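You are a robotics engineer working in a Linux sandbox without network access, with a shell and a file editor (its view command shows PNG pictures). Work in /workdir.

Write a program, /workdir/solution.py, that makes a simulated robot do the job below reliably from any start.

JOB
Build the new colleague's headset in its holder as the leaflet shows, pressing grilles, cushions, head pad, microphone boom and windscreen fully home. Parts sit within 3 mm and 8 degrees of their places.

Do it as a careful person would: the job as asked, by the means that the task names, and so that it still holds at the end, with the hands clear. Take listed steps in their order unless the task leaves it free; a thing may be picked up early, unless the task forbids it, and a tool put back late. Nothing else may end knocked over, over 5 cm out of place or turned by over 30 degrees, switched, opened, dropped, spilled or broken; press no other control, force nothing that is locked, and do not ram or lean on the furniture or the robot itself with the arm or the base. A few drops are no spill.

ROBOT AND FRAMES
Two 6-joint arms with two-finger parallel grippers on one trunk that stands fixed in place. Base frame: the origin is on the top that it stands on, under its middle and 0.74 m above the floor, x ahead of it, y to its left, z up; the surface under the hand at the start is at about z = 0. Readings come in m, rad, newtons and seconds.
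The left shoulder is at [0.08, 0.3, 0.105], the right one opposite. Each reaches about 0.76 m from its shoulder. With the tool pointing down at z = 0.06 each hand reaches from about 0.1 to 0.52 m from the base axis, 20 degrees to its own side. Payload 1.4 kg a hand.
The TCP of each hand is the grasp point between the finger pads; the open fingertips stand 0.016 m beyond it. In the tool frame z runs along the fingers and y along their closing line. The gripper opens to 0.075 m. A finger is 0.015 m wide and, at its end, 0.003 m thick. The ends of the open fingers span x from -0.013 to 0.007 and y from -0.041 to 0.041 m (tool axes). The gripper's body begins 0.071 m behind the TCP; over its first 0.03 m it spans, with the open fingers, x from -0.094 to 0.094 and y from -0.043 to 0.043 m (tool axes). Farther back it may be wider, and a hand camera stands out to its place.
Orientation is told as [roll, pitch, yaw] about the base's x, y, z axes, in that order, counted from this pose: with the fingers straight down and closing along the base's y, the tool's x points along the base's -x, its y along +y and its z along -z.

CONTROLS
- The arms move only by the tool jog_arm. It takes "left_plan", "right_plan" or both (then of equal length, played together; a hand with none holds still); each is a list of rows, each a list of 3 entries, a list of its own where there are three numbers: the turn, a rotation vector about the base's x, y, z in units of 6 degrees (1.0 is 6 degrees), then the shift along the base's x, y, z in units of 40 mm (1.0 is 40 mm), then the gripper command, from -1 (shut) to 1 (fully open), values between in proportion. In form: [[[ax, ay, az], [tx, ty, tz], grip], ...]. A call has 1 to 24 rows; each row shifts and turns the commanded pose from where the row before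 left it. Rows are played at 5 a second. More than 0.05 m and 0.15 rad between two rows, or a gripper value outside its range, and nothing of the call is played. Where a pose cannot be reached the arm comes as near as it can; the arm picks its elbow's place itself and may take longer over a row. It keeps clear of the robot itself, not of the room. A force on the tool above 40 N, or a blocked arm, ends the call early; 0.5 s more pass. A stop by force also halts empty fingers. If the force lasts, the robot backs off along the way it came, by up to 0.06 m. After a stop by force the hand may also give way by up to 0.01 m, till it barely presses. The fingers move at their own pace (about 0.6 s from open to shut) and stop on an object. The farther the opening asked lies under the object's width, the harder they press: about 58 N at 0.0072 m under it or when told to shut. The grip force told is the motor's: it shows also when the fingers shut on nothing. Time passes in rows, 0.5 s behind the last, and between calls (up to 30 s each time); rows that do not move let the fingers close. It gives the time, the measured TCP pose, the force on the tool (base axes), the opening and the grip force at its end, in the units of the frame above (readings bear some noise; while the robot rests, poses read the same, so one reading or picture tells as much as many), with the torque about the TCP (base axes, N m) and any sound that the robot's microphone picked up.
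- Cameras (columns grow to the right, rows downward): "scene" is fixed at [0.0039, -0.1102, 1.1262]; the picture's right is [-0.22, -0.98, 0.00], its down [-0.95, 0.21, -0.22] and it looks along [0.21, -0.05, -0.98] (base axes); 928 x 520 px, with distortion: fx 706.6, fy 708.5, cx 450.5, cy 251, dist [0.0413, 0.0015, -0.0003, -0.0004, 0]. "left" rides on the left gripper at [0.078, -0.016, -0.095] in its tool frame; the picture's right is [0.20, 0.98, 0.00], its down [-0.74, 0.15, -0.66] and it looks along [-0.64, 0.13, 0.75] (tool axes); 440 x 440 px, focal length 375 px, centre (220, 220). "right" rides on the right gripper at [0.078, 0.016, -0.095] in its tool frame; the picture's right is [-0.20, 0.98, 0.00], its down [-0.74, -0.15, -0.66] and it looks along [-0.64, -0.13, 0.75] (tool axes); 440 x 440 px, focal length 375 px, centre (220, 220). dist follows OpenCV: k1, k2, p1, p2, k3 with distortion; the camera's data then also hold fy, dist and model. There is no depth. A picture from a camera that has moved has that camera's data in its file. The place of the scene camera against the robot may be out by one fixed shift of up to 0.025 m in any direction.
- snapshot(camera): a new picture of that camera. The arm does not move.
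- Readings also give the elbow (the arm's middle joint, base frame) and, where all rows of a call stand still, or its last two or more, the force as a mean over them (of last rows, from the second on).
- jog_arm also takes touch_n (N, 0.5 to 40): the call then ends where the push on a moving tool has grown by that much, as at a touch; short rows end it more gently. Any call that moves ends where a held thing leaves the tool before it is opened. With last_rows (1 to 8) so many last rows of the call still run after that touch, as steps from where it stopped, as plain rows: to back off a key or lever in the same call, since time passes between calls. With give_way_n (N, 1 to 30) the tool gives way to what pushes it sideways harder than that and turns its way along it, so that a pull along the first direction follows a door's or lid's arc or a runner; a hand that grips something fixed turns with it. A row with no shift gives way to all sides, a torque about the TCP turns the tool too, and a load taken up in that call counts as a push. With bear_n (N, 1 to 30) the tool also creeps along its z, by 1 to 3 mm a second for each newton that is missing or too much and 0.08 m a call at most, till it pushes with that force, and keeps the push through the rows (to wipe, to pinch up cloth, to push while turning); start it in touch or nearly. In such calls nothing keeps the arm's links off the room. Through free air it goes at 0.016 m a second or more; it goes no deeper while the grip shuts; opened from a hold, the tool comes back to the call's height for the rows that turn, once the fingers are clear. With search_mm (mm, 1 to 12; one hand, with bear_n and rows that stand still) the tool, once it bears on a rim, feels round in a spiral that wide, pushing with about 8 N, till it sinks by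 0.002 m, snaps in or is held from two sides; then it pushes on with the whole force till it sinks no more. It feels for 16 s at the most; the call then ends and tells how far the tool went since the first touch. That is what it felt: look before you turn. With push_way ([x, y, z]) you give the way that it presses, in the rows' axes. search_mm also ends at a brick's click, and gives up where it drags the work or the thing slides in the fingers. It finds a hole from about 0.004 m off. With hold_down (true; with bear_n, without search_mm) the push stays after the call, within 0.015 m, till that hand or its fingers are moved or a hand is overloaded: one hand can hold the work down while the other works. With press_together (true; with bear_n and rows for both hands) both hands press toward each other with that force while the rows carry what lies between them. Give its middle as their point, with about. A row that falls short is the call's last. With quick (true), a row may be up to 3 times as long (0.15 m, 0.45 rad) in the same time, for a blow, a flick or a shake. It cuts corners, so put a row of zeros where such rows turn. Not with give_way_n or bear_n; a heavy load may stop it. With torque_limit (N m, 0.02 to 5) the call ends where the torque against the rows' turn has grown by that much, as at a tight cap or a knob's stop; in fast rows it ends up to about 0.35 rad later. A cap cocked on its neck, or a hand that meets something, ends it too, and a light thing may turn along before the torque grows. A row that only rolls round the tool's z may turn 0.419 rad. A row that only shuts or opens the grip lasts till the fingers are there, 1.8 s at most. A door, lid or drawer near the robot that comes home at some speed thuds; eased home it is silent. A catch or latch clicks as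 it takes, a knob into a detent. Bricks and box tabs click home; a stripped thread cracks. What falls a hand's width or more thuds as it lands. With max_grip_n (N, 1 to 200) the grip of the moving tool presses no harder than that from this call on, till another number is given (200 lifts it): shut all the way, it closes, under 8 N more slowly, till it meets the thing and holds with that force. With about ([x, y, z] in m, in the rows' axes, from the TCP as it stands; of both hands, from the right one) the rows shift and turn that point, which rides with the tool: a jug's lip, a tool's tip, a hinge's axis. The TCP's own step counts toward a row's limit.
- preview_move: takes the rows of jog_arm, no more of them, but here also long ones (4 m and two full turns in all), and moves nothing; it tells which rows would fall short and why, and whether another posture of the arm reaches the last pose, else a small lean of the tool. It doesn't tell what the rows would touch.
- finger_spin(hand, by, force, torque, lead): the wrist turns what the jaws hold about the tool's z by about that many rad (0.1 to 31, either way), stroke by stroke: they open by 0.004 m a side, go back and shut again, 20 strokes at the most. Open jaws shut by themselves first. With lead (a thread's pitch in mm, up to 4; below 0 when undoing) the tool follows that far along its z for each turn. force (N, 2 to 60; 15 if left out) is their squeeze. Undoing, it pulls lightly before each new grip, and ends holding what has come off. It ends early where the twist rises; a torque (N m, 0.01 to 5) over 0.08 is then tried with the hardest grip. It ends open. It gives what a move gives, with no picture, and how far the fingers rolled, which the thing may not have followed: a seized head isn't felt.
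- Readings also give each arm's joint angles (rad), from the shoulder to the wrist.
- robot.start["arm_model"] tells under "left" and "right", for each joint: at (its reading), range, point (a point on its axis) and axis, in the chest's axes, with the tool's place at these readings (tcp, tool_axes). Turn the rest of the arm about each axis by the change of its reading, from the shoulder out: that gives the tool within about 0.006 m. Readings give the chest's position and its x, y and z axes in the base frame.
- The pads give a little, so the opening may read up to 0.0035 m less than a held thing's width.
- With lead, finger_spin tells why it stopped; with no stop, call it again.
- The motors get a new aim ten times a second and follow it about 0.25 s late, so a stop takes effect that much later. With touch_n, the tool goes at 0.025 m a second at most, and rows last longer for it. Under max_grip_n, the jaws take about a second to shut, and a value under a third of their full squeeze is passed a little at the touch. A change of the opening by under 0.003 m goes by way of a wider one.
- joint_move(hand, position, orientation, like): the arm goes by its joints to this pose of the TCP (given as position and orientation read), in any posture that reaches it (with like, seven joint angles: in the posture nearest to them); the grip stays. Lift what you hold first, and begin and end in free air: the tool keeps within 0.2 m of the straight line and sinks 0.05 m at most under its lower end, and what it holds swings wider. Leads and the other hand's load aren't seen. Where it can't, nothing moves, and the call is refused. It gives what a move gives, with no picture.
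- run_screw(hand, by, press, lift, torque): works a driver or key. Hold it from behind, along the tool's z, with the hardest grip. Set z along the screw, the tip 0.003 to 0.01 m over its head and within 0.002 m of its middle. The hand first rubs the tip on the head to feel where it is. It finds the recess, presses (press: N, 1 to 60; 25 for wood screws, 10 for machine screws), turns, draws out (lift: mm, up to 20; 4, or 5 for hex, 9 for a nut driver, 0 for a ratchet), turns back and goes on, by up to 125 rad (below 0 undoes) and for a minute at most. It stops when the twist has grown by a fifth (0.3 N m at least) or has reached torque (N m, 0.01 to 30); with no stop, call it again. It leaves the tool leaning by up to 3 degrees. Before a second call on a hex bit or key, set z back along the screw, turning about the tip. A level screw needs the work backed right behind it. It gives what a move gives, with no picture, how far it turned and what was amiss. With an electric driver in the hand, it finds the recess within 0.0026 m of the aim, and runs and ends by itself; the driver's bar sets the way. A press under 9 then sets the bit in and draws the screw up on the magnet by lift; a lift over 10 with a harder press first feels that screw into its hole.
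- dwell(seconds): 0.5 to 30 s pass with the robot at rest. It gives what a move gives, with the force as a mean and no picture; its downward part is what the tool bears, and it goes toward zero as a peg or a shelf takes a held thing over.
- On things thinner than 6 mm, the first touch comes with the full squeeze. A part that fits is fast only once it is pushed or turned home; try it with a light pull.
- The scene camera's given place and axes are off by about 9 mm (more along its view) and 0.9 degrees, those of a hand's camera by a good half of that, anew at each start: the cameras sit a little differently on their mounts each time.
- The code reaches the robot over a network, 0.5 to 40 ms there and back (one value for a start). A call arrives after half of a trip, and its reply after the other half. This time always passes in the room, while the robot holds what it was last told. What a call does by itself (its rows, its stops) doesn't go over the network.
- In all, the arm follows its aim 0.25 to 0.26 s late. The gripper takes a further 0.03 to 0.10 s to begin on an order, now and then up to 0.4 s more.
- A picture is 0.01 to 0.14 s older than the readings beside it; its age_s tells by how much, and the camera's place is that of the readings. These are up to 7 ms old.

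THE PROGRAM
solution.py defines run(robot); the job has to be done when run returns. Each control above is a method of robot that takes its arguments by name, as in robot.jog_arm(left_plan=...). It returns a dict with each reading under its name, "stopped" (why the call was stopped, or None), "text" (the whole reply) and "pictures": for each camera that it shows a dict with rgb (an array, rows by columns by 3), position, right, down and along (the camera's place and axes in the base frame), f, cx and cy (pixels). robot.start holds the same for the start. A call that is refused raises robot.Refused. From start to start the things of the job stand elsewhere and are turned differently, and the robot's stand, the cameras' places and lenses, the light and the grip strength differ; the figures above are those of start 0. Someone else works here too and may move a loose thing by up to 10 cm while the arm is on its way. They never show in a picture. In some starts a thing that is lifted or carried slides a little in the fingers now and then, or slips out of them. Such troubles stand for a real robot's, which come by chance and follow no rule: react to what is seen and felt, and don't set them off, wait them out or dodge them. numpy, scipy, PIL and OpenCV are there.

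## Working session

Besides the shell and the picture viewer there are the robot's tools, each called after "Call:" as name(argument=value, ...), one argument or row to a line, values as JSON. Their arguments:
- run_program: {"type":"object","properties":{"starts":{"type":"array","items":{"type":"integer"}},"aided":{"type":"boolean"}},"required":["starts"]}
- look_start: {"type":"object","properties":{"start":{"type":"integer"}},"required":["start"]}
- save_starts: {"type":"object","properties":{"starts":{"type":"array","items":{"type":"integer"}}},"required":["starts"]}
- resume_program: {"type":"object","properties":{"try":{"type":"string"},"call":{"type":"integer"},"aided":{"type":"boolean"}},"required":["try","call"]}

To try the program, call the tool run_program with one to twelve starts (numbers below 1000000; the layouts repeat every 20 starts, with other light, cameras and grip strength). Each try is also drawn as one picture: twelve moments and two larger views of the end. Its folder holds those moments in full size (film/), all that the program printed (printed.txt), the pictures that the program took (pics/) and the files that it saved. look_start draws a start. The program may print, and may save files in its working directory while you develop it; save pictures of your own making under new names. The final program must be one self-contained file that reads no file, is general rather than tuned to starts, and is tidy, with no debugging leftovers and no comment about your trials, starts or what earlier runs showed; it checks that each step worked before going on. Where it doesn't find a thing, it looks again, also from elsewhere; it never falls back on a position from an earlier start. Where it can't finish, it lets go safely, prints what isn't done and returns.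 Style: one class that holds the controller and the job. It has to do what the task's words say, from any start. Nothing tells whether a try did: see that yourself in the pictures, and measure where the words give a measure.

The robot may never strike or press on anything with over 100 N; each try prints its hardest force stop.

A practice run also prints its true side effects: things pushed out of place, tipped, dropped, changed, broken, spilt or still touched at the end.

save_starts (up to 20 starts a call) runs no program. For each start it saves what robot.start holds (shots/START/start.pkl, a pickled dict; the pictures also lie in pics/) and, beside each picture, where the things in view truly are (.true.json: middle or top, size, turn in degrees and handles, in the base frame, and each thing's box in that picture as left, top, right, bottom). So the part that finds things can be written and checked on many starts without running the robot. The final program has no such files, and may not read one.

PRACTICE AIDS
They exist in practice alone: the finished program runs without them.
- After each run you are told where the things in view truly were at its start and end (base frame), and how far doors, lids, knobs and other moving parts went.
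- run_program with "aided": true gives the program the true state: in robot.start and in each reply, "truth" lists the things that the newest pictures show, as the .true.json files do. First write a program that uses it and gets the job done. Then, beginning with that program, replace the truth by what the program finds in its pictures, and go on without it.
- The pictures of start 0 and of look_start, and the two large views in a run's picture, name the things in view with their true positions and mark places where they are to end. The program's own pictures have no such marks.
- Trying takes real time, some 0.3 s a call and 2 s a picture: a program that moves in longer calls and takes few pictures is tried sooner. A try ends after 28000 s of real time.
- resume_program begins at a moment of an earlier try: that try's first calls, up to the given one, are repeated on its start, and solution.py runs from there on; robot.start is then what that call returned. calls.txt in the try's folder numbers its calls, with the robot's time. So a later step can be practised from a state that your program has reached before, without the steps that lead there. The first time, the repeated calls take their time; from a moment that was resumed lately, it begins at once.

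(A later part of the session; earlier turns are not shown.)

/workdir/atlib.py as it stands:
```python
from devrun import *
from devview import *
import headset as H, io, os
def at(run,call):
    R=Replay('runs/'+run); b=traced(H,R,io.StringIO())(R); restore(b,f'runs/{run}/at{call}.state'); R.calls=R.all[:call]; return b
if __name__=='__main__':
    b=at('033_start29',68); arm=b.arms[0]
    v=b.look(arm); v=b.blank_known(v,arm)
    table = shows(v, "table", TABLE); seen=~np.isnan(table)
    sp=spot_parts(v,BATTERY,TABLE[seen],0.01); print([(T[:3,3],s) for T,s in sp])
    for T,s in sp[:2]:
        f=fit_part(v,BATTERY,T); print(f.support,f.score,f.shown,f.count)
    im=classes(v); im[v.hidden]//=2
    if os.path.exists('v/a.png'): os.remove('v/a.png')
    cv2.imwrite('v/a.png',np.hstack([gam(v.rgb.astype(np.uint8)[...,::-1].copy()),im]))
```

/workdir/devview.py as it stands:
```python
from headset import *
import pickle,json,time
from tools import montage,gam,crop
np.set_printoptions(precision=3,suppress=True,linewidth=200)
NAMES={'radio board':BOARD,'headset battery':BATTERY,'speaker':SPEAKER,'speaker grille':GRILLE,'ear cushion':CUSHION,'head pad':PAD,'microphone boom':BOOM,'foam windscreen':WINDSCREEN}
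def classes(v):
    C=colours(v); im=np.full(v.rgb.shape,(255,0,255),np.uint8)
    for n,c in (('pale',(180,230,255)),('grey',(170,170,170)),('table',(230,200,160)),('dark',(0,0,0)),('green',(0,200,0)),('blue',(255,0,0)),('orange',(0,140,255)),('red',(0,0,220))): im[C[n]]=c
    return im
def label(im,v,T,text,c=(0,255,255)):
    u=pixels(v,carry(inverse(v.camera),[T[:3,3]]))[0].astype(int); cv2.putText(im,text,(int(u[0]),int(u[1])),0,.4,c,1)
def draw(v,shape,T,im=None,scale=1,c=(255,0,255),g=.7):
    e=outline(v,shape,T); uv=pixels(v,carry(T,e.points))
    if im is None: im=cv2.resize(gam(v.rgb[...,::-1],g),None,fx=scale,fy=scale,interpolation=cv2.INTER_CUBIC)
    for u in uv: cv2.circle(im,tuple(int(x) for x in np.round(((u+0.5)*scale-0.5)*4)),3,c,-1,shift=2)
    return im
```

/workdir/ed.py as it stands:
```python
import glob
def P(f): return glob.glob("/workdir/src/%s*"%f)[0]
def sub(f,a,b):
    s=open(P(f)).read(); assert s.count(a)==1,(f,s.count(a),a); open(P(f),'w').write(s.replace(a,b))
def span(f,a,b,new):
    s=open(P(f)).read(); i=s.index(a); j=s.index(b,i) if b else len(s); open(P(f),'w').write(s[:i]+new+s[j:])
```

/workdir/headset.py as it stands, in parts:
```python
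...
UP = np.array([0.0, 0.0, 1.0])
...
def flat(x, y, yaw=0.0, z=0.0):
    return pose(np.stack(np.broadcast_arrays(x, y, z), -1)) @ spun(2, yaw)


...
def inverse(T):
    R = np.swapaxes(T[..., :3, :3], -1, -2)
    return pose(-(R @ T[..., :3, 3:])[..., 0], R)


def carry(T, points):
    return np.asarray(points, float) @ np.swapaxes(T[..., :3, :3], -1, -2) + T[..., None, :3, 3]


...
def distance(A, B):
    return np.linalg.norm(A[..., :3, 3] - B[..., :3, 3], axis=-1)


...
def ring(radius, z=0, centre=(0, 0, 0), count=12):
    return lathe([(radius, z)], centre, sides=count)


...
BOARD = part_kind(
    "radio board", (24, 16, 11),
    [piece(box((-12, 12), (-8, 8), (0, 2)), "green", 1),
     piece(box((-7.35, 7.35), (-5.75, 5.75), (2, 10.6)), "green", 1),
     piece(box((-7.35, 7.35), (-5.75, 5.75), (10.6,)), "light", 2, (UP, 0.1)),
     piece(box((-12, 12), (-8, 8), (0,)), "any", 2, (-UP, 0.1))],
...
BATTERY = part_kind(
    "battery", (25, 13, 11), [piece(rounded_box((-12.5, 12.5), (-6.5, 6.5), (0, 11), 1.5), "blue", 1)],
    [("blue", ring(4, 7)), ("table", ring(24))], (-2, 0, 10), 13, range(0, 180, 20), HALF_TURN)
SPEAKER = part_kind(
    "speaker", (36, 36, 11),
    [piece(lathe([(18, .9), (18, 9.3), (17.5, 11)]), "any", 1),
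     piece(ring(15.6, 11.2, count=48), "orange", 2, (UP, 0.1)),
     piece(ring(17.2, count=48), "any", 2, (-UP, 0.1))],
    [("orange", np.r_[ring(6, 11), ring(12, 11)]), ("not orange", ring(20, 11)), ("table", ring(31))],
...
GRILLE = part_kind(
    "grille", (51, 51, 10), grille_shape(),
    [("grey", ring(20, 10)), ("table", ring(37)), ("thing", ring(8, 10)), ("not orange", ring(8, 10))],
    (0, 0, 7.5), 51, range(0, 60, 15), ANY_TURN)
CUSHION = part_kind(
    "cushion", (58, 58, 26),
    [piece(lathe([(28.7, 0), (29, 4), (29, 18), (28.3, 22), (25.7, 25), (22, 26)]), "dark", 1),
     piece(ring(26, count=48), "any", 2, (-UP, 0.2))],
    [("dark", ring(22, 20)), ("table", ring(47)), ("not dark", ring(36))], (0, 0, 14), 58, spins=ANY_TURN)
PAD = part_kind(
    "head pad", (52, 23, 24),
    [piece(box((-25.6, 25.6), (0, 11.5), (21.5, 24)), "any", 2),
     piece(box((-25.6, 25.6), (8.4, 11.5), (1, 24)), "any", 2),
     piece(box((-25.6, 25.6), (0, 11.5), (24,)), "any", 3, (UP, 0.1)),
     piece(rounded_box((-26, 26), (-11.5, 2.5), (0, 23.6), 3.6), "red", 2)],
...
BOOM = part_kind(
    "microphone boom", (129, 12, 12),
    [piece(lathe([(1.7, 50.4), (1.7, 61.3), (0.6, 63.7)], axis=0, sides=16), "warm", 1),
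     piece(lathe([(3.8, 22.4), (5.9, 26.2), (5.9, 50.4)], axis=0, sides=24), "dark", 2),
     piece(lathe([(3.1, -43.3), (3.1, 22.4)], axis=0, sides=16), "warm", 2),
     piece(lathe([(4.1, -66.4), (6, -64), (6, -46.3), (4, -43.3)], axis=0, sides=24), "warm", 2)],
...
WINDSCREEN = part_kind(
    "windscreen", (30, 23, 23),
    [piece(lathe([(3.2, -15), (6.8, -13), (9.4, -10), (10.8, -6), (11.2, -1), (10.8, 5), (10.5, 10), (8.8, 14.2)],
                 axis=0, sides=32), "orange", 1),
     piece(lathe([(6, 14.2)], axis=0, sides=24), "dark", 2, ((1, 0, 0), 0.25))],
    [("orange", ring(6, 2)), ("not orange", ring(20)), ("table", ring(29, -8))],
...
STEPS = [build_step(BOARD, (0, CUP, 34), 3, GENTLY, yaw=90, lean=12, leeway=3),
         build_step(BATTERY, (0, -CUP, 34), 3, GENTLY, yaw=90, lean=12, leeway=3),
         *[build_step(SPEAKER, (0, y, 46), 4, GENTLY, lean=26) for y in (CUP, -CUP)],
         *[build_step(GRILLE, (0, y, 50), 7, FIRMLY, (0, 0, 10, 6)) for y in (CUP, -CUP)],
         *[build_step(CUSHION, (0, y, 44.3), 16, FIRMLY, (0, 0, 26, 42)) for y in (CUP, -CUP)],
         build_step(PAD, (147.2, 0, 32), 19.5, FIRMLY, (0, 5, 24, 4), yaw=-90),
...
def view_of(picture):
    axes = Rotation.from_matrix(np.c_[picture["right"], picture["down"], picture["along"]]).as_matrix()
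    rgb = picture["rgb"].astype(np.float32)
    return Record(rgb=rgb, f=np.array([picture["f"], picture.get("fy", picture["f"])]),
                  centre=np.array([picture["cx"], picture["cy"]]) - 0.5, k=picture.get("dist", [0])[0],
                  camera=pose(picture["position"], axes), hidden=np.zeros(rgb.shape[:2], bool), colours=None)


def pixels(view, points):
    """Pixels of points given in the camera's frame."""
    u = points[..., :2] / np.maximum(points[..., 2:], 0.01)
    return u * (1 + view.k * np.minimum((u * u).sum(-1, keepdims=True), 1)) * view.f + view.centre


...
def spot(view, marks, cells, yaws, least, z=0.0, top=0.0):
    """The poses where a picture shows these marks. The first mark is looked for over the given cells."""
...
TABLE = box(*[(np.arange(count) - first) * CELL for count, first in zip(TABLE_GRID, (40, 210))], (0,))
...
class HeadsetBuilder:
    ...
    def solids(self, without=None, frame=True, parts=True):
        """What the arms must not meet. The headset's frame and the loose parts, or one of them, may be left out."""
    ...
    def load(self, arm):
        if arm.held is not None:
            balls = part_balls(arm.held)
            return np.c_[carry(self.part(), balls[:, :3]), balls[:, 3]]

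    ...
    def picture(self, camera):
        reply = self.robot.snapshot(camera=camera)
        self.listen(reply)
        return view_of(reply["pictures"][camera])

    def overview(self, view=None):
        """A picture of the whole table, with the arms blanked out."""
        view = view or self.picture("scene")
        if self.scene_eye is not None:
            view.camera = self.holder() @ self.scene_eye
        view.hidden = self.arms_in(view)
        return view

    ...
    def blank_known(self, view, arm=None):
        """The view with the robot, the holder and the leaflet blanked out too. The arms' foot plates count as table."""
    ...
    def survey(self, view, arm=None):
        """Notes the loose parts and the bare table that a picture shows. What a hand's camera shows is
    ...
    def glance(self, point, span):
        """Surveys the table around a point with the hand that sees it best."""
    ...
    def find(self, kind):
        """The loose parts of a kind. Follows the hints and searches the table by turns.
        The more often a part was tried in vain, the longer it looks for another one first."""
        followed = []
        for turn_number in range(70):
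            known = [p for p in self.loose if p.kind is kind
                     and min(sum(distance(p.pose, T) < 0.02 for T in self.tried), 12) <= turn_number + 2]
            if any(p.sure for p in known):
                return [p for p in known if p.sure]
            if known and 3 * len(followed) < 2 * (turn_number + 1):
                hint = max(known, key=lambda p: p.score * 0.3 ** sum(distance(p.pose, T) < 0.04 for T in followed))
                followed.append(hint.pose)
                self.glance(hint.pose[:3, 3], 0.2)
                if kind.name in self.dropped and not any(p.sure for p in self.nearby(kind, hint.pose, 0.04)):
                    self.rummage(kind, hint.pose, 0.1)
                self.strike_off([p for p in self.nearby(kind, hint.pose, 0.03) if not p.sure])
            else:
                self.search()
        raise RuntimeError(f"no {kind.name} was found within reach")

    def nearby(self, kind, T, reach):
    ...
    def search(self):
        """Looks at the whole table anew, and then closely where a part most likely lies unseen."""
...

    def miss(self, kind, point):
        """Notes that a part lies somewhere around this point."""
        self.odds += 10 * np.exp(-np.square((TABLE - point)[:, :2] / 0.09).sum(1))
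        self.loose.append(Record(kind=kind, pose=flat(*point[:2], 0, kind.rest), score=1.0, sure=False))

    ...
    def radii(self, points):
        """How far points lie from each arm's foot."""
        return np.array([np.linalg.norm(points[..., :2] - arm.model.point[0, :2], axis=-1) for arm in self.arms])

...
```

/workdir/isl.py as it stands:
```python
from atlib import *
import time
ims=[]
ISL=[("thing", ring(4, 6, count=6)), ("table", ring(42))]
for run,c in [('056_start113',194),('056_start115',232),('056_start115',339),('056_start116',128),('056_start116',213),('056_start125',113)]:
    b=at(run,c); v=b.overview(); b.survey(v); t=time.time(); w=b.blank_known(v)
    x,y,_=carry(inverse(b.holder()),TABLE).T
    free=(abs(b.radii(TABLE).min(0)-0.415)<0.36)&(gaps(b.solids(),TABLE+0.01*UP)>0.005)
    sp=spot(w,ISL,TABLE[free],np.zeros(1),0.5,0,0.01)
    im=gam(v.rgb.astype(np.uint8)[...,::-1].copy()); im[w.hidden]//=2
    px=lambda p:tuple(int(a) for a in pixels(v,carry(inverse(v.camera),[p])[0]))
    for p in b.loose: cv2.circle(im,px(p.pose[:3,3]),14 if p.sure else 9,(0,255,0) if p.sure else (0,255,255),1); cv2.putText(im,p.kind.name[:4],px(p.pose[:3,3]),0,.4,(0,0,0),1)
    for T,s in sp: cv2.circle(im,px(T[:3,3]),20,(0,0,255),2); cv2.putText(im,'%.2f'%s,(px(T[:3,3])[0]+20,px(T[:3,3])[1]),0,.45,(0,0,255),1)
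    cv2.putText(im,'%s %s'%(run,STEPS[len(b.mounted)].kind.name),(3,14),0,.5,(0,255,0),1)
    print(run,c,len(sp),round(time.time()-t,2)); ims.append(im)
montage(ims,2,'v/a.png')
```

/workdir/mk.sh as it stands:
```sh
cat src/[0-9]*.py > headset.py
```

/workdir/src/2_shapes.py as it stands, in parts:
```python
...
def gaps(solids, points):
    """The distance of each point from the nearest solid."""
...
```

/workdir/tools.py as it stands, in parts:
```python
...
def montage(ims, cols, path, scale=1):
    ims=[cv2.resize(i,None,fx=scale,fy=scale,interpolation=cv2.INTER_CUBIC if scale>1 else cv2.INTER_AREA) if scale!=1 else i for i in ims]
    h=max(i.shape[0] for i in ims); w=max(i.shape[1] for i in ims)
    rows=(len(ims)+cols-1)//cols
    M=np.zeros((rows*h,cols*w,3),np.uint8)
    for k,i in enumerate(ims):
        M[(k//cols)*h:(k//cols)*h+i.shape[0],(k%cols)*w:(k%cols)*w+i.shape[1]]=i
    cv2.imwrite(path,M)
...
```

View /workdir/v/a.png

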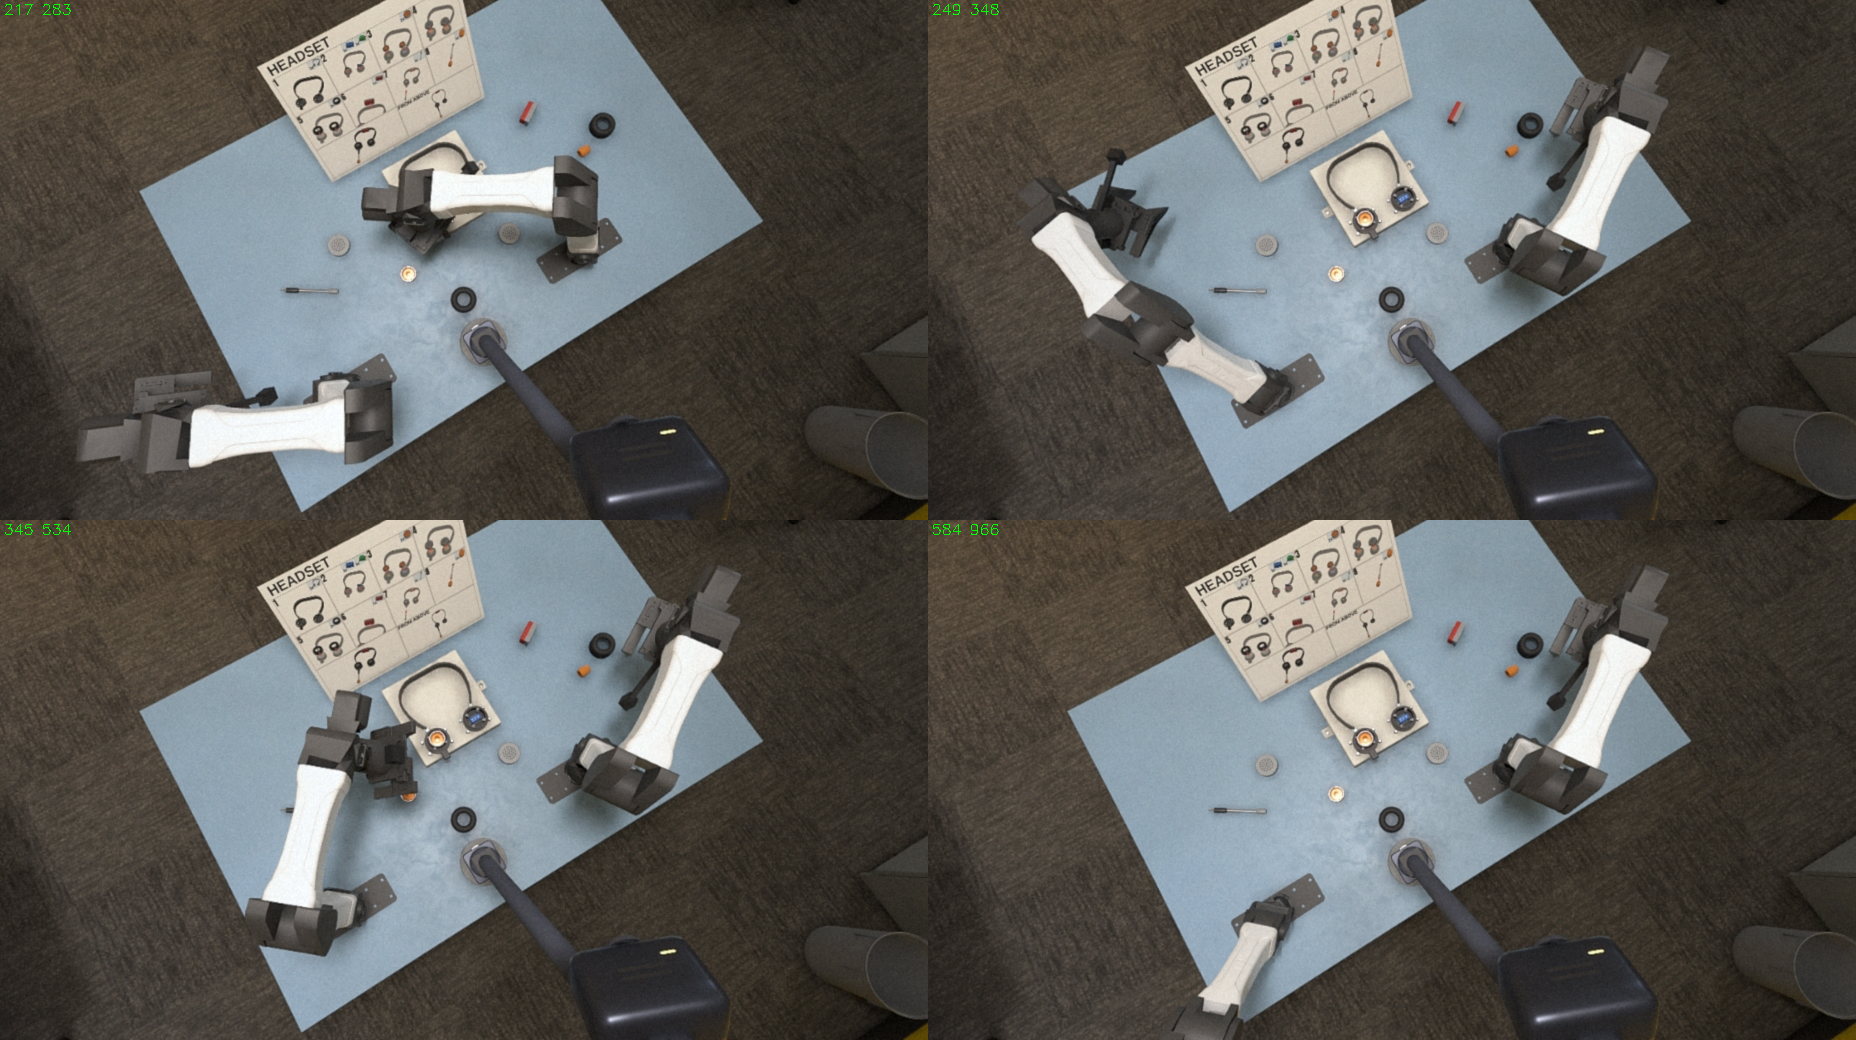

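```bash
cd /workdir && grep -n -A22 "^class Replay" devrun.py; sed -i 's/b=at(run,c); v=b.overview()/b=at(run,c); R=b.robot if hasattr(b.robot,"all") else None; print(type(b.robot)); v=nextscene(b,run,c)/' isl.py; python3 - <<'EOF'
s=open('/workdir/isl.py').read()
s=s.replace("ims=[]\n","""ims=[]
def nextscene(b,run,c):
    for k in range(4):
        try: return b.overview()
        except KeyError: pass
""",1).replace('R=b.robot if hasattr(b.robot,"all") else None; print(type(b.robot)); ','')
open('/workdir/isl.py','w').write(s)
EOF
rm v/a.png; python3 isl.py 2>&1 | tail
```

```text
20:class Replay:
21-    Refused=type('Refused',(Exception,),{})
22-    def __init__(s,folder):
23-        s.folder=folder; s.start,s.all=pickle.load(open(folder+'/calls.pkl','rb')); s.calls=[]; s.pics=piclist(folder,s.all)
24-    def __getattr__(s,name):
25-        import cv2
26-        def call(**kw):
27-            if len(s.calls)>=len(s.all): raise SystemExit
28-            n,k,r=s.all[len(s.calls)]; s.calls.append((n,k,r))
29-            if n!=name: print('DIVERGED at',len(s.calls),n,name); raise SystemExit
30-            r=dict(r); r['pictures']={c:{**p,'rgb':cv2.imread(s.pics[len(s.calls)])[...,::-1].copy()} for c,p in r.get('pictures',{}).items()}
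31-            return r
32-        return call
33-def traced(H,robot,out):
34-    """Subclass of the builder that writes what it does to out."""
35-    B=H.HeadsetBuilder; last={}
36-    def log(*a): print(f'[{len(robot.calls)}]',*a,file=out,flush=True)
37-    if not hasattr(H,'_bf'): H._bf=H.best_fit
38-    def bf(*a): last['f']=H._bf(*a); last['a']=a; last.setdefault('all',[]).append((last['f'],a)); return last['f']
39-    H.best_fit=bf
40-    class T(B):
41-        def learn(s,view,shape,seen_as,*a,**k):
42-            last['all']=[]; x0=s.x.copy(); G=seen_as(s.x); ok=B.learn(s,view,shape,seen_as,*a,**k); N=seen_as(s.x)
056_start113 194 53 0.11
056_start115 232 48 0.11
056_start115 339 63 0.12
056_start116 128 67 0.1
056_start116 213 69 0.11
056_start125 113 64 0.14
```

View /workdir/v/a.png

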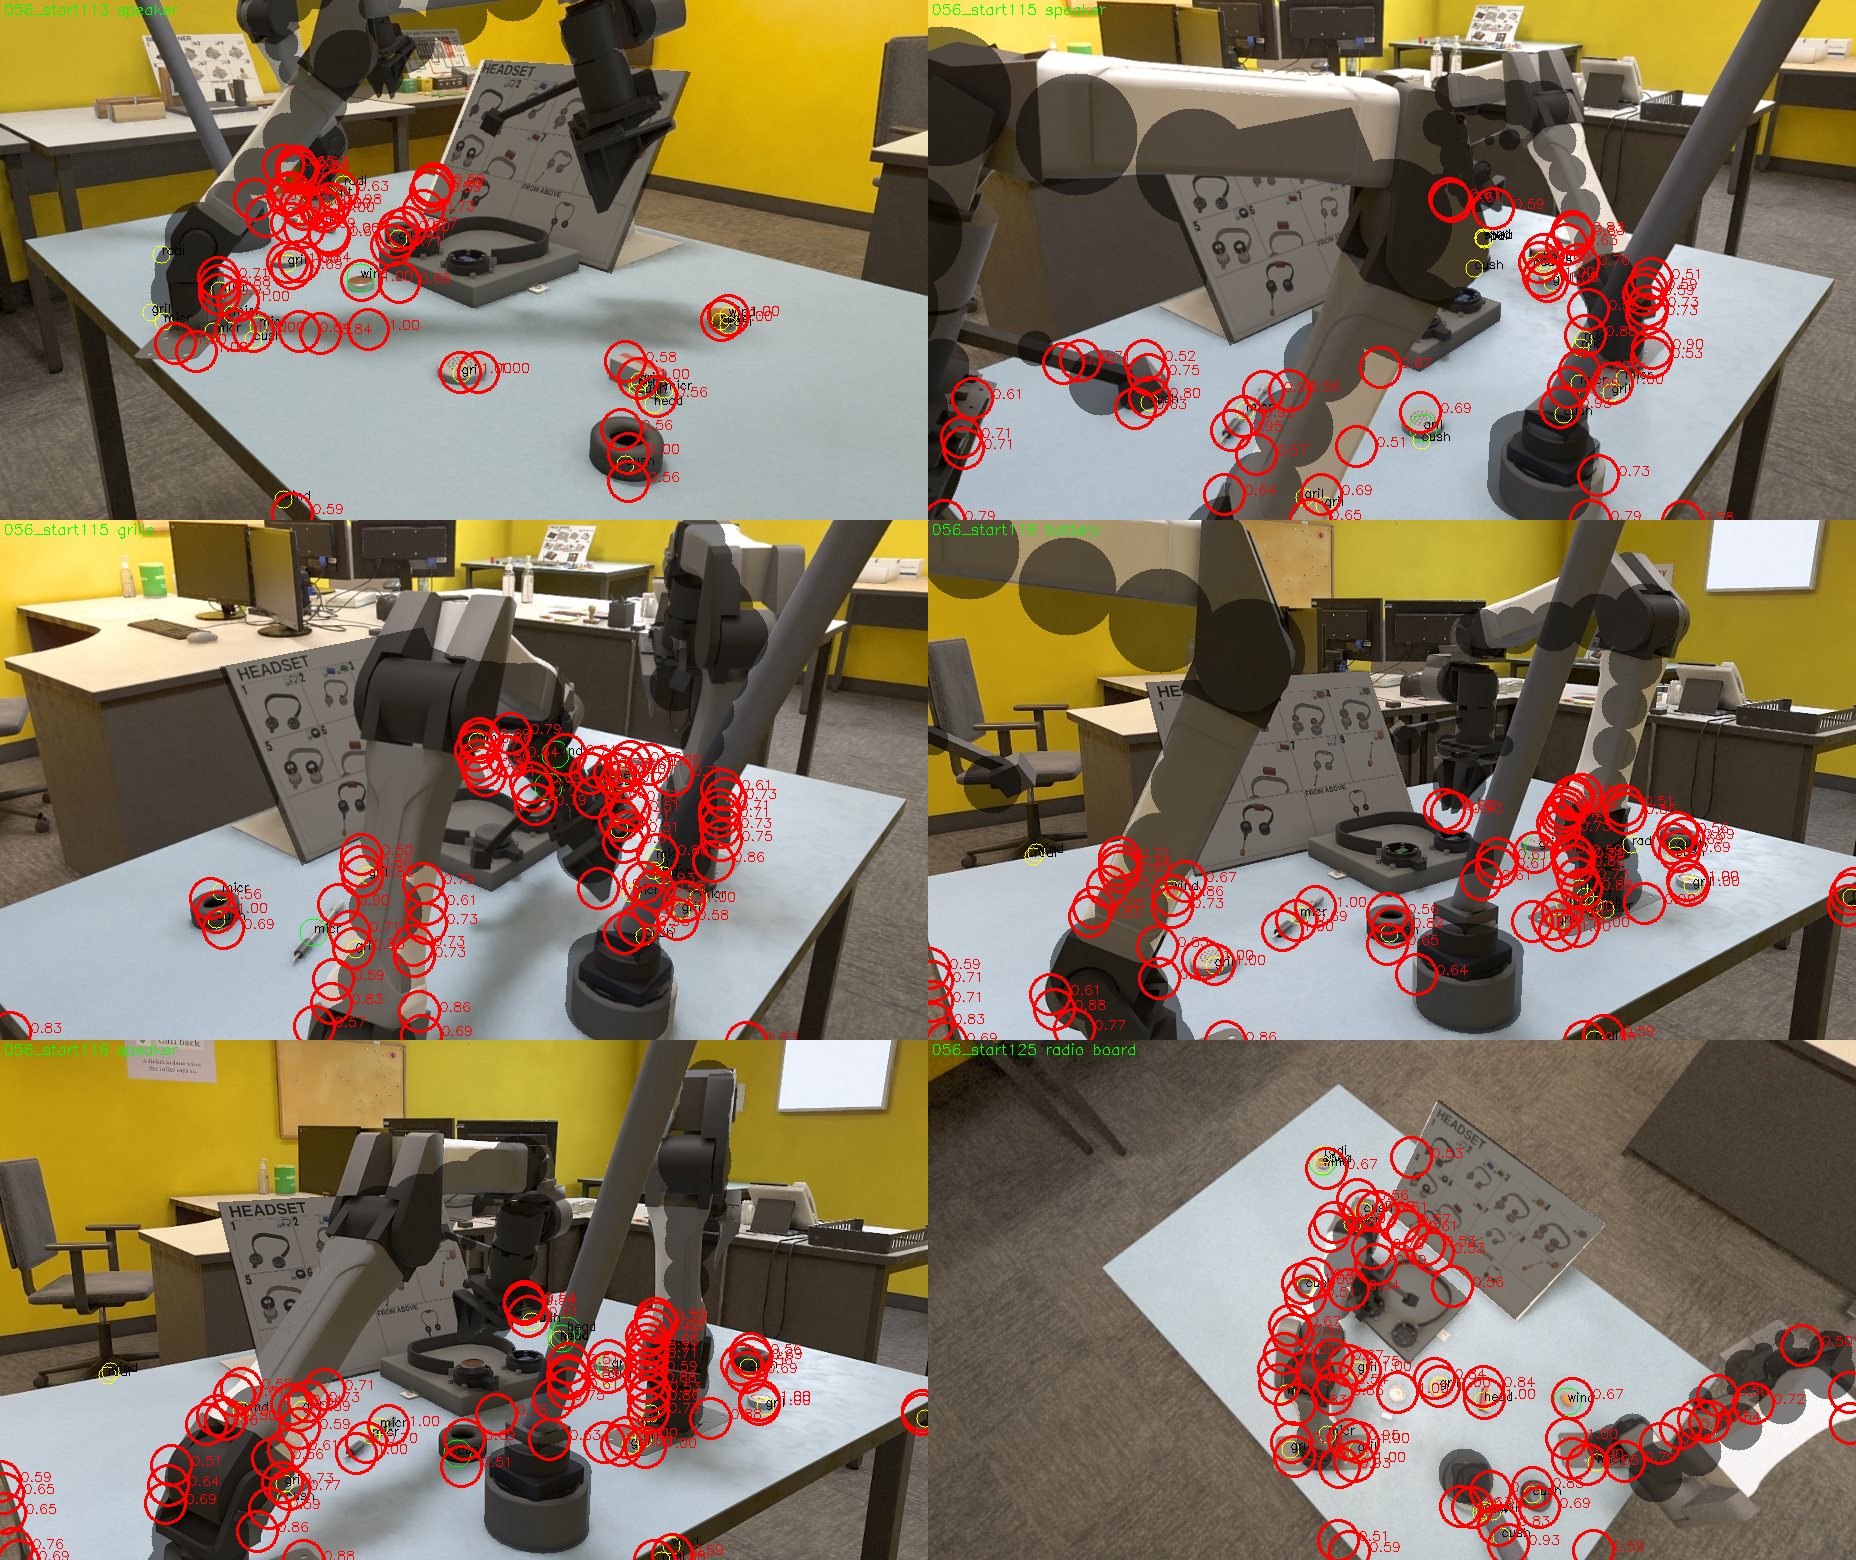

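```bash
cd /workdir && python3 - <<'EOF'
from ed import *
sub('5_','''        """The loose parts of a kind. Follows the hints and searches the table by turns.
        The more often a part was tried in vain, the longer it looks for another one first."""
        followed = []
        for turn_number in range(70):
''','''        """The loose parts of a kind. Follows the hints, searches the table and looks at other things by turns.
        The more often a part was tried in vain, the longer it looks for another one first."""
        followed, visited = [], []
        for turn_number in range(90):
''')
sub('5_','''            else:
                self.search()
''','''            elif turn_number < 4 or turn_number % 2 or not self.revisit(visited):
                self.search()
''')
sub('5_','''    def miss(self, kind, point):
''','''    def revisit(self, visited):
        """Looks closely at one more thing that may be a part passed over or taken for another. False if none is left."""
        view = self.blank_known(self.overview())
        free = (self.radii(TABLE).min(0) < 0.775) & (gaps(self.solids(), TABLE + 0.01 * UP) > 0.005)
        things = [T for T, _ in spot(view, LONE_THING, TABLE[free], np.zeros(1), 0.95, top=0.01)]
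        things.sort(key=lambda T: any(distance(T, p.pose) < 0.03 for p in self.loose))
        for T in things + [p.pose for p in self.loose if p.sure]:
            if all(distance(T, other) > 0.05 for other in visited):
                visited.append(T)
                self.glance(T[:3, 3], 0.2)
                return True
        return False

    def miss(self, kind, point):
''')
EOF
grep -n "^KINDS\|^PLATE_MARKS\|^[A-Z_]*MARKS" src/*.py; sed -n '/^KINDS/,+2p' src/2_shapes.py
```

```text
src/2_shapes.py:104:HOLDER_MARKS = [("pale", box((60, 90, 120), (-35, 0, 35), (30,))),
src/2_shapes.py:113:LEAFLET_MARKS = [("thing", carry(LEAFLET_FACE, box((0,), np.linspace(-160, 160, 9), (12, 30, 60)))),
src/2_shapes.py:194:KINDS = (BOARD, BATTERY, SPEAKER, GRILLE, CUSHION, PAD, BOOM, WINDSCREEN)
KINDS = (BOARD, BATTERY, SPEAKER, GRILLE, CUSHION, PAD, BOOM, WINDSCREEN)

# What tells a part however it lies: its tint, and the colours at points on it with the way that these faceTraceback (most recent call last):
  File "<stdin>", line 2, in <module>
  File "/workdir/ed.py", line 4, in sub
    s=open(P(f)).read(); assert s.count(a)==1,(f,s.count(a),a); open(P(f),'w').write(s.replace(a,b))
                                ^^^^^^^^^^^^^
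AssertionError: ('5_', 0, '        """The loose parts of a kind. Follows the hints and searches the table by turns.\n        The more often a part was tried in vain, the longer it looks for another one first."""\n        followed = []\n        for turn_number in range(70):\n')
```

```bash
cd /workdir && grep -l "def revisit\|def search" src/*.py; python3 - <<'EOF'
from ed import *
import subprocess
f=subprocess.getoutput("grep -l 'def search' src/*.py").split('/')[1][:2]; print(f)
sub(f,'''        """The loose parts of a kind. Follows the hints and searches the table by turns.
        The more often a part was tried in vain, the longer it looks for another one first."""
        followed = []
        for turn_number in range(70):
''','''        """The loose parts of a kind. Follows the hints, searches the table and looks at other things by turns.
        The more often a part was tried in vain, the longer it looks for another one first."""
        followed, visited = [], []
        for turn_number in range(90):
''')
sub(f,'''            else:
                self.search()
''','''            elif turn_number < 4 or turn_number % 2 or not self.revisit(visited):
                self.search()
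''')
sub(f,'''    def miss(self, kind, point):
''','''    def revisit(self, visited):
        """Looks closely at one more thing that may have been passed over or mistaken. False if none is left."""
        view = self.blank_known(self.overview())
        free = (self.radii(TABLE).min(0) < 0.775) & (gaps(self.solids(), TABLE + 0.01 * UP) > 0.005)
        things = [T for T, _ in spot(view, LONE_THING_MARKS, TABLE[free], np.zeros(1), 0.95, top=0.01)]
        things.sort(key=lambda T: any(distance(T, p.pose) < 0.03 for p in self.loose))
        for T in things + [p.pose for p in self.loose if p.sure]:
            if all(distance(T, other) > 0.05 for other in visited):
                visited.append(T)
                self.glance(T[:3, 3], 0.2)
                return True
        return False

    def miss(self, kind, point):
''')
sub('2_','''KINDS = (BOARD, BATTERY, SPEAKER, GRILLE, CUSHION, PAD, BOOM, WINDSCREEN)
''','''KINDS = (BOARD, BATTERY, SPEAKER, GRILLE, CUSHION, PAD, BOOM, WINDSCREEN)
LONE_THING_MARKS = [("thing", ring(4, 6, count=6)), ("table", ring(42))]
''')
EOF
sh mk.sh; cat > isl.py <<'EOF'
from atlib import *
import json
ims=[]
def scene(b):
    for k in range(4):
        try: return b.picture('scene')
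        except KeyError: pass
def draw(b,v,name):
    b.picture=lambda c:v; pts=[]; b.glance=lambda p,s:pts.append(p); b.survey(b.overview()); vis=[]
    while b.revisit(vis): pass
    im=gam(v.rgb.astype(np.uint8)[...,::-1].copy())
    px=lambda p:tuple(int(a) for a in pixels(v,carry(inverse(v.camera),[p])[0]))
    for i,p in enumerate(pts): cv2.circle(im,px(p),20,(0,0,255),1); cv2.putText(im,str(i),(px(p)[0]+20,px(p)[1]),0,.6,(0,0,255),2)
    cv2.putText(im,name,(3,14),0,.5,(0,255,0),1); print(name,len(pts)); ims.append(im)
for run,c in [('056_start113',194),('056_start115',339),('056_start116',213),('056_start125',137)]:
    b=at(run,c); draw(b,scene(b),run+' '+STEPS[len(b.mounted)].kind.name)
for n in ('249','617'):
    b=at('056_start124',0) if False else at('056_start113',194)
    j=json.load(open(f'runs/058_start144/pics/{n}_scene.json')); j['rgb']=cv2.imread(f'runs/058_start144/pics/{n}_scene.png')[...,::-1].copy()
    v=view_of(j); b.scene_eye=None; b.loose=[]; b.leaflet=None; H0=flat(0.281,-0.1,0); b.holder=lambda:H0
    draw(b,v,'144')
montage(ims,2,'v/a.png')
EOF
rm -f v/a.png; python3 isl.py 2>&1 | tail
```

```text
src/6_handling.py
6_
056_start113 speaker 15
056_start115 grille 8
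056_start116 speaker 10
056_start125 battery 10
144 7
144 10
```

View /workdir/v/a.png

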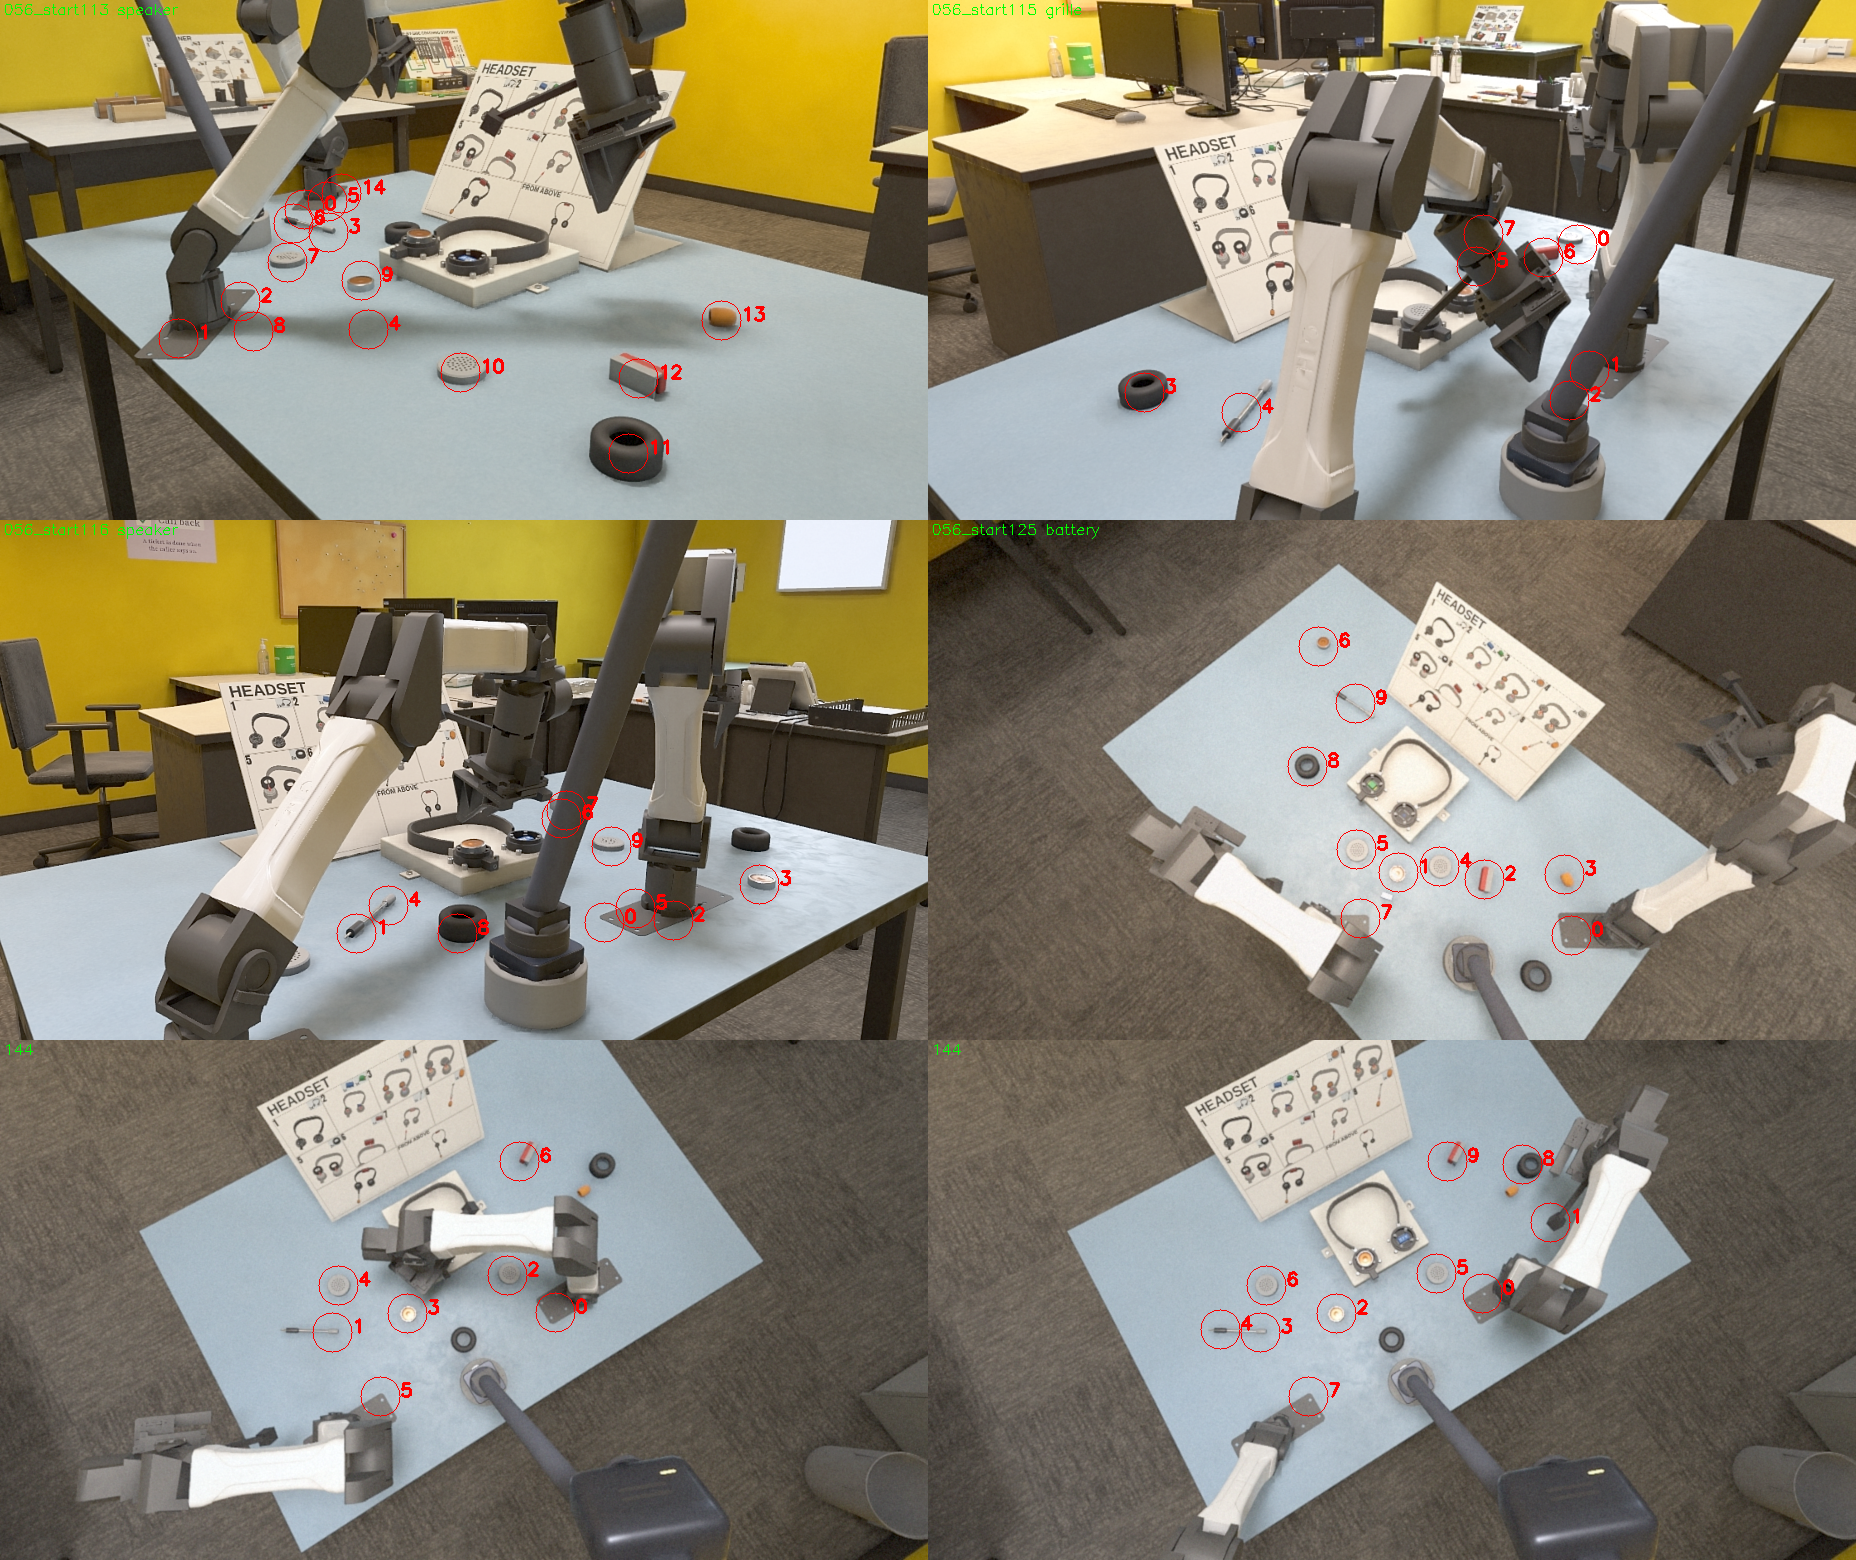

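```bash
cd /workdir && python3 - <<'EOF'
from ed import *
sub('6_','''        free = (self.radii(TABLE).min(0) < 0.775) & (gaps(self.solids(), TABLE + 0.01 * UP) > 0.005)
        things''','''        free = (abs(self.radii(TABLE).min(0) - 0.44) < 0.335) & (gaps(self.solids(), TABLE + 0.01 * UP) > 0.005)
        things''')
EOF
sh mk.sh; awk 'length>120' headset.py | wc -l; python3 isl.py | tail -6; diff headset056.py headset.py; cp headset.py headset059.py; cp headset.py solution.py
```

```text
0
056_start113 speaker 10
056_start115 grille 7
056_start116 speaker 8
056_start125 battery 8
144 6
144 9
320a321
> LONE_THING_MARKS = [("thing", ring(4, 6, count=6)), ("table", ring(42))]
1445c1446
<         """The loose parts of a kind. Follows the hints and searches the table by turns.
---
>         """The loose parts of a kind. Follows the hints, searches the table and looks at other things by turns.
1447,1448c1448,1449
<         followed = []
<         for turn_number in range(70):
---
>         followed, visited = [], []
>         for turn_number in range(90):
1460c1461
<             else:
---
>             elif turn_number < 4 or turn_number % 2 or not self.revisit(visited):
1481a1483,1495
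> 
>     def revisit(self, visited):
>         """Looks closely at one more thing that may have been passed over or mistaken. False if none is left."""
>         view = self.blank_known(self.overview())
>         free = (abs(self.radii(TABLE).min(0) - 0.44) < 0.335) & (gaps(self.solids(), TABLE + 0.01 * UP) > 0.005)
>         things = [T for T, _ in spot(view, LONE_THING_MARKS, TABLE[free], np.zeros(1), 0.95, top=0.01)]
>         things.sort(key=lambda T: any(distance(T, p.pose) < 0.03 for p in self.loose))
>         for T in things + [p.pose for p in self.loose if p.sure]:
>             if all(distance(T, other) > 0.05 for other in visited):
>                 visited.append(T)
>                 self.glance(T[:3, 3], 0.2)
>                 return True
>         return False
```

Call:
run_program(
  starts=[144,116,115,113],
)

```text
start 144: the program ran to its end; ended at 788 s after 678 calls; force stops 0; side effects: none; picture: runs/059_start144/film.png
truly, at the start (base frame, m): radio board middle [0.117, 0.174, 0.006], turned -33.0 degrees; headset battery middle [0.133, -0.356, 0.006], turned 68.0 degrees; speaker middle [0.214, 0.065, 0.006], turned -63.0 degrees; speaker middle [0.248, -0.306, 0.006], turned 33.0 degrees; speaker grille middle [0.353, 0.169, 0.005], turned -104.0 degrees; ear cushion middle [0.1, -0.012, 0.013], turned 13.0 degrees; speaker grille middle [0.177, -0.182, 0.005], turned 36.0 degrees; ear cushion middle [0.284, -0.51, 0.013], turned 104.0 degrees; head pad middle [0.401, -0.375, 0.012], turned 122.0 degrees; microphone boom middle [0.296, 0.275, 0.006], turned -32.0 degrees; foam windscreen middle [0.253, -0.439, 0.011], turned 3.0 degrees; headset frame middle [0.334, -0.1, 0.041], turned -90.0 degrees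; leaflet middle [0.589, -0.1, 0.133], turned -90.0 degrees
truly, at the end (base frame, m): speaker grille middle [0.281, -0.15, 0.055], turned 139.0 degrees; ear cushion middle [0.281, -0.05, 0.057], turned -17.0 degrees; speaker grille middle [0.281, -0.05, 0.055], turned 90.0 degrees; ear cushion middle [0.281, -0.15, 0.057], turned 179.0 degrees; head pad middle [0.429, -0.1, 0.044], turned -89.0 degrees; microphone boom middle [0.184, -0.051, 0.037], turned -89.0 degrees; foam windscreen middle [0.123, -0.052, 0.037], turned -89.0 degrees; headset frame middle [0.335, -0.1, 0.041], turned -90.0 degrees

start 116: the program ran to its end; ended at 1155 s after 699 calls; force stops 0; side effects: none; picture: runs/059_start116/film.png
truly, at the start (base frame, m): radio board middle [0.158, -0.244, 0.006], turned -88.0 degrees; headset battery middle [0.2, -0.293, 0.006], turned -145.0 degrees; speaker middle [0.03, -0.471, 0.006], turned 110.0 degrees; speaker grille middle [0.214, 0.165, 0.005], turned 19.0 degrees; ear cushion middle [0.162, -0.037, 0.013], turned -17.0 degrees; speaker grille middle [0.268, -0.427, 0.005], turned 15.0 degrees; ear cushion middle [0.133, -0.619, 0.013], turned 46.0 degrees; head pad middle [0.462, -0.517, 0.012], turned -18.0 degrees; microphone boom middle [0.256, 0.035, 0.006], turned 32.0 degrees
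truly, at the end (base frame, m): radio board middle [0.281, -0.15, 0.04], turned -90.0 degrees; headset battery middle [0.279, -0.25, 0.041], turned -100.0 degrees; speaker middle [0.03, -0.471, 0.006], turned 110.0 degrees; speaker grille middle [0.214, 0.165, 0.005], turned 19.0 degrees; ear cushion middle [0.162, -0.037, 0.013], turned -17.0 degrees; speaker grille middle [0.268, -0.427, 0.005], turned 15.0 degrees; ear cushion middle [0.133, -0.619, 0.013], turned 46.0 degrees; head pad middle [0.462, -0.517, 0.012], turned -18.0 degrees; microphone boom middle [0.256, 0.035, 0.006], turned 32.0 degrees; headset frame middle [0.335, -0.2, 0.041], turned -90.0 degrees
Stopped: no battery was found within reach. Not mounted: battery, speaker, speaker, grille, grille, cushion, cushion, head pad, microphone boom, windscreen

start 115: the program ran to its end; ended at 1298 s after 948 calls; force stops 0; side effects: none; picture: runs/059_start115/film.png
truly, at the start (base frame, m): radio board middle [0.423, -0.006, 0.006], turned 64.0 degrees; headset battery middle [0.209, -0.384, 0.006], turned 75.0 degrees; speaker middle [0.264, -0.027, 0.006], turned -60.0 degrees; speaker middle [0.261, -0.481, 0.006], turned 149.0 degrees; speaker grille middle [0.168, -0.008, 0.005], turned -71.0 degrees; ear cushion middle [0.469, 0.169, 0.013], turned 4.0 degrees; speaker grille middle [0.328, -0.688, 0.005], turned -48.0 degrees; ear cushion middle [0.394, -0.451, 0.013], turned -56.0 degrees; head pad middle [0.318, -0.566, 0.012], turned -120.0 degrees; microphone boom middle [0.344, 0.11, 0.006], turned 25.0 degrees; foam windscreen middle [0.457, -0.575, 0.011], turned -27.0 degrees; headset frame middle [0.334, -0.2, 0.041], turned -90.0 degrees
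truly, at the end (base frame, m): speaker grille middle [0.281, -0.15, 0.055], turned -70.0 degrees; ear cushion middle [0.281, -0.25, 0.057], turned -57.0 degrees; ear cushion middle [0.281, -0.15, 0.057], turned -59.0 degrees; microphone boom middle [0.183, -0.151, 0.036], turned -90.0 degrees; foam windscreen middle [0.122, -0.151, 0.036], turned -90.0 degrees; headset frame middle [0.335, -0.2, 0.041], turned -90.0 degrees

start 113: the program ran to its end; ended at 824 s after 661 calls; force stops 0; side effects: none; picture: runs/059_start113/film.png
truly, at the start (base frame, m): radio board middle [0.123, 0.167, 0.006], turned 170.0 degrees; headset battery middle [0.29, -0.277, 0.006], turned 115.0 degrees; speaker middle [0.232, -0.185, 0.006], turned -106.0 degrees; speaker middle [0.49, -0.293, 0.006], turned -8.0 degrees; speaker grille middle [0.104, -0.091, 0.005], turned 126.0 degrees; ear cushion middle [0.261, 0.023, 0.013], turned -79.0 degrees; speaker grille middle [0.379, -0.416, 0.005], turned -8.0 degrees; ear cushion middle [0.52, -0.556, 0.013], turned -25.0 degrees; head pad middle [0.552, -0.432, 0.012], turned 134.0 degrees; microphone boom middle [0.086, 0.09, 0.006], turned 58.0 degrees; foam windscreen middle [0.676, -0.285, 0.011], turned 84.0 degrees; headset frame middle [0.378, -0.117, 0.041], turned -45.0 degrees; leaflet middle [0.489, 0.102, 0.133], turned -45.0 degrees
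truly, at the end (base frame, m): speaker grille middle [0.305, -0.119, 0.055], turned 63.0 degrees; ear cushion middle [0.374, -0.192, 0.057], turned -52.0 degrees; ear cushion middle [0.305, -0.119, 0.057], turned 81.0 degrees; head pad middle [0.446, -0.054, 0.044], turned -47.0 degrees; microphone boom middle [0.234, -0.186, 0.036], turned -48.0 degrees; foam windscreen middle [0.189, -0.228, 0.035], turned -47.0 degrees; headset frame middle [0.379, -0.118, 0.041], turned -47.0 degrees
```

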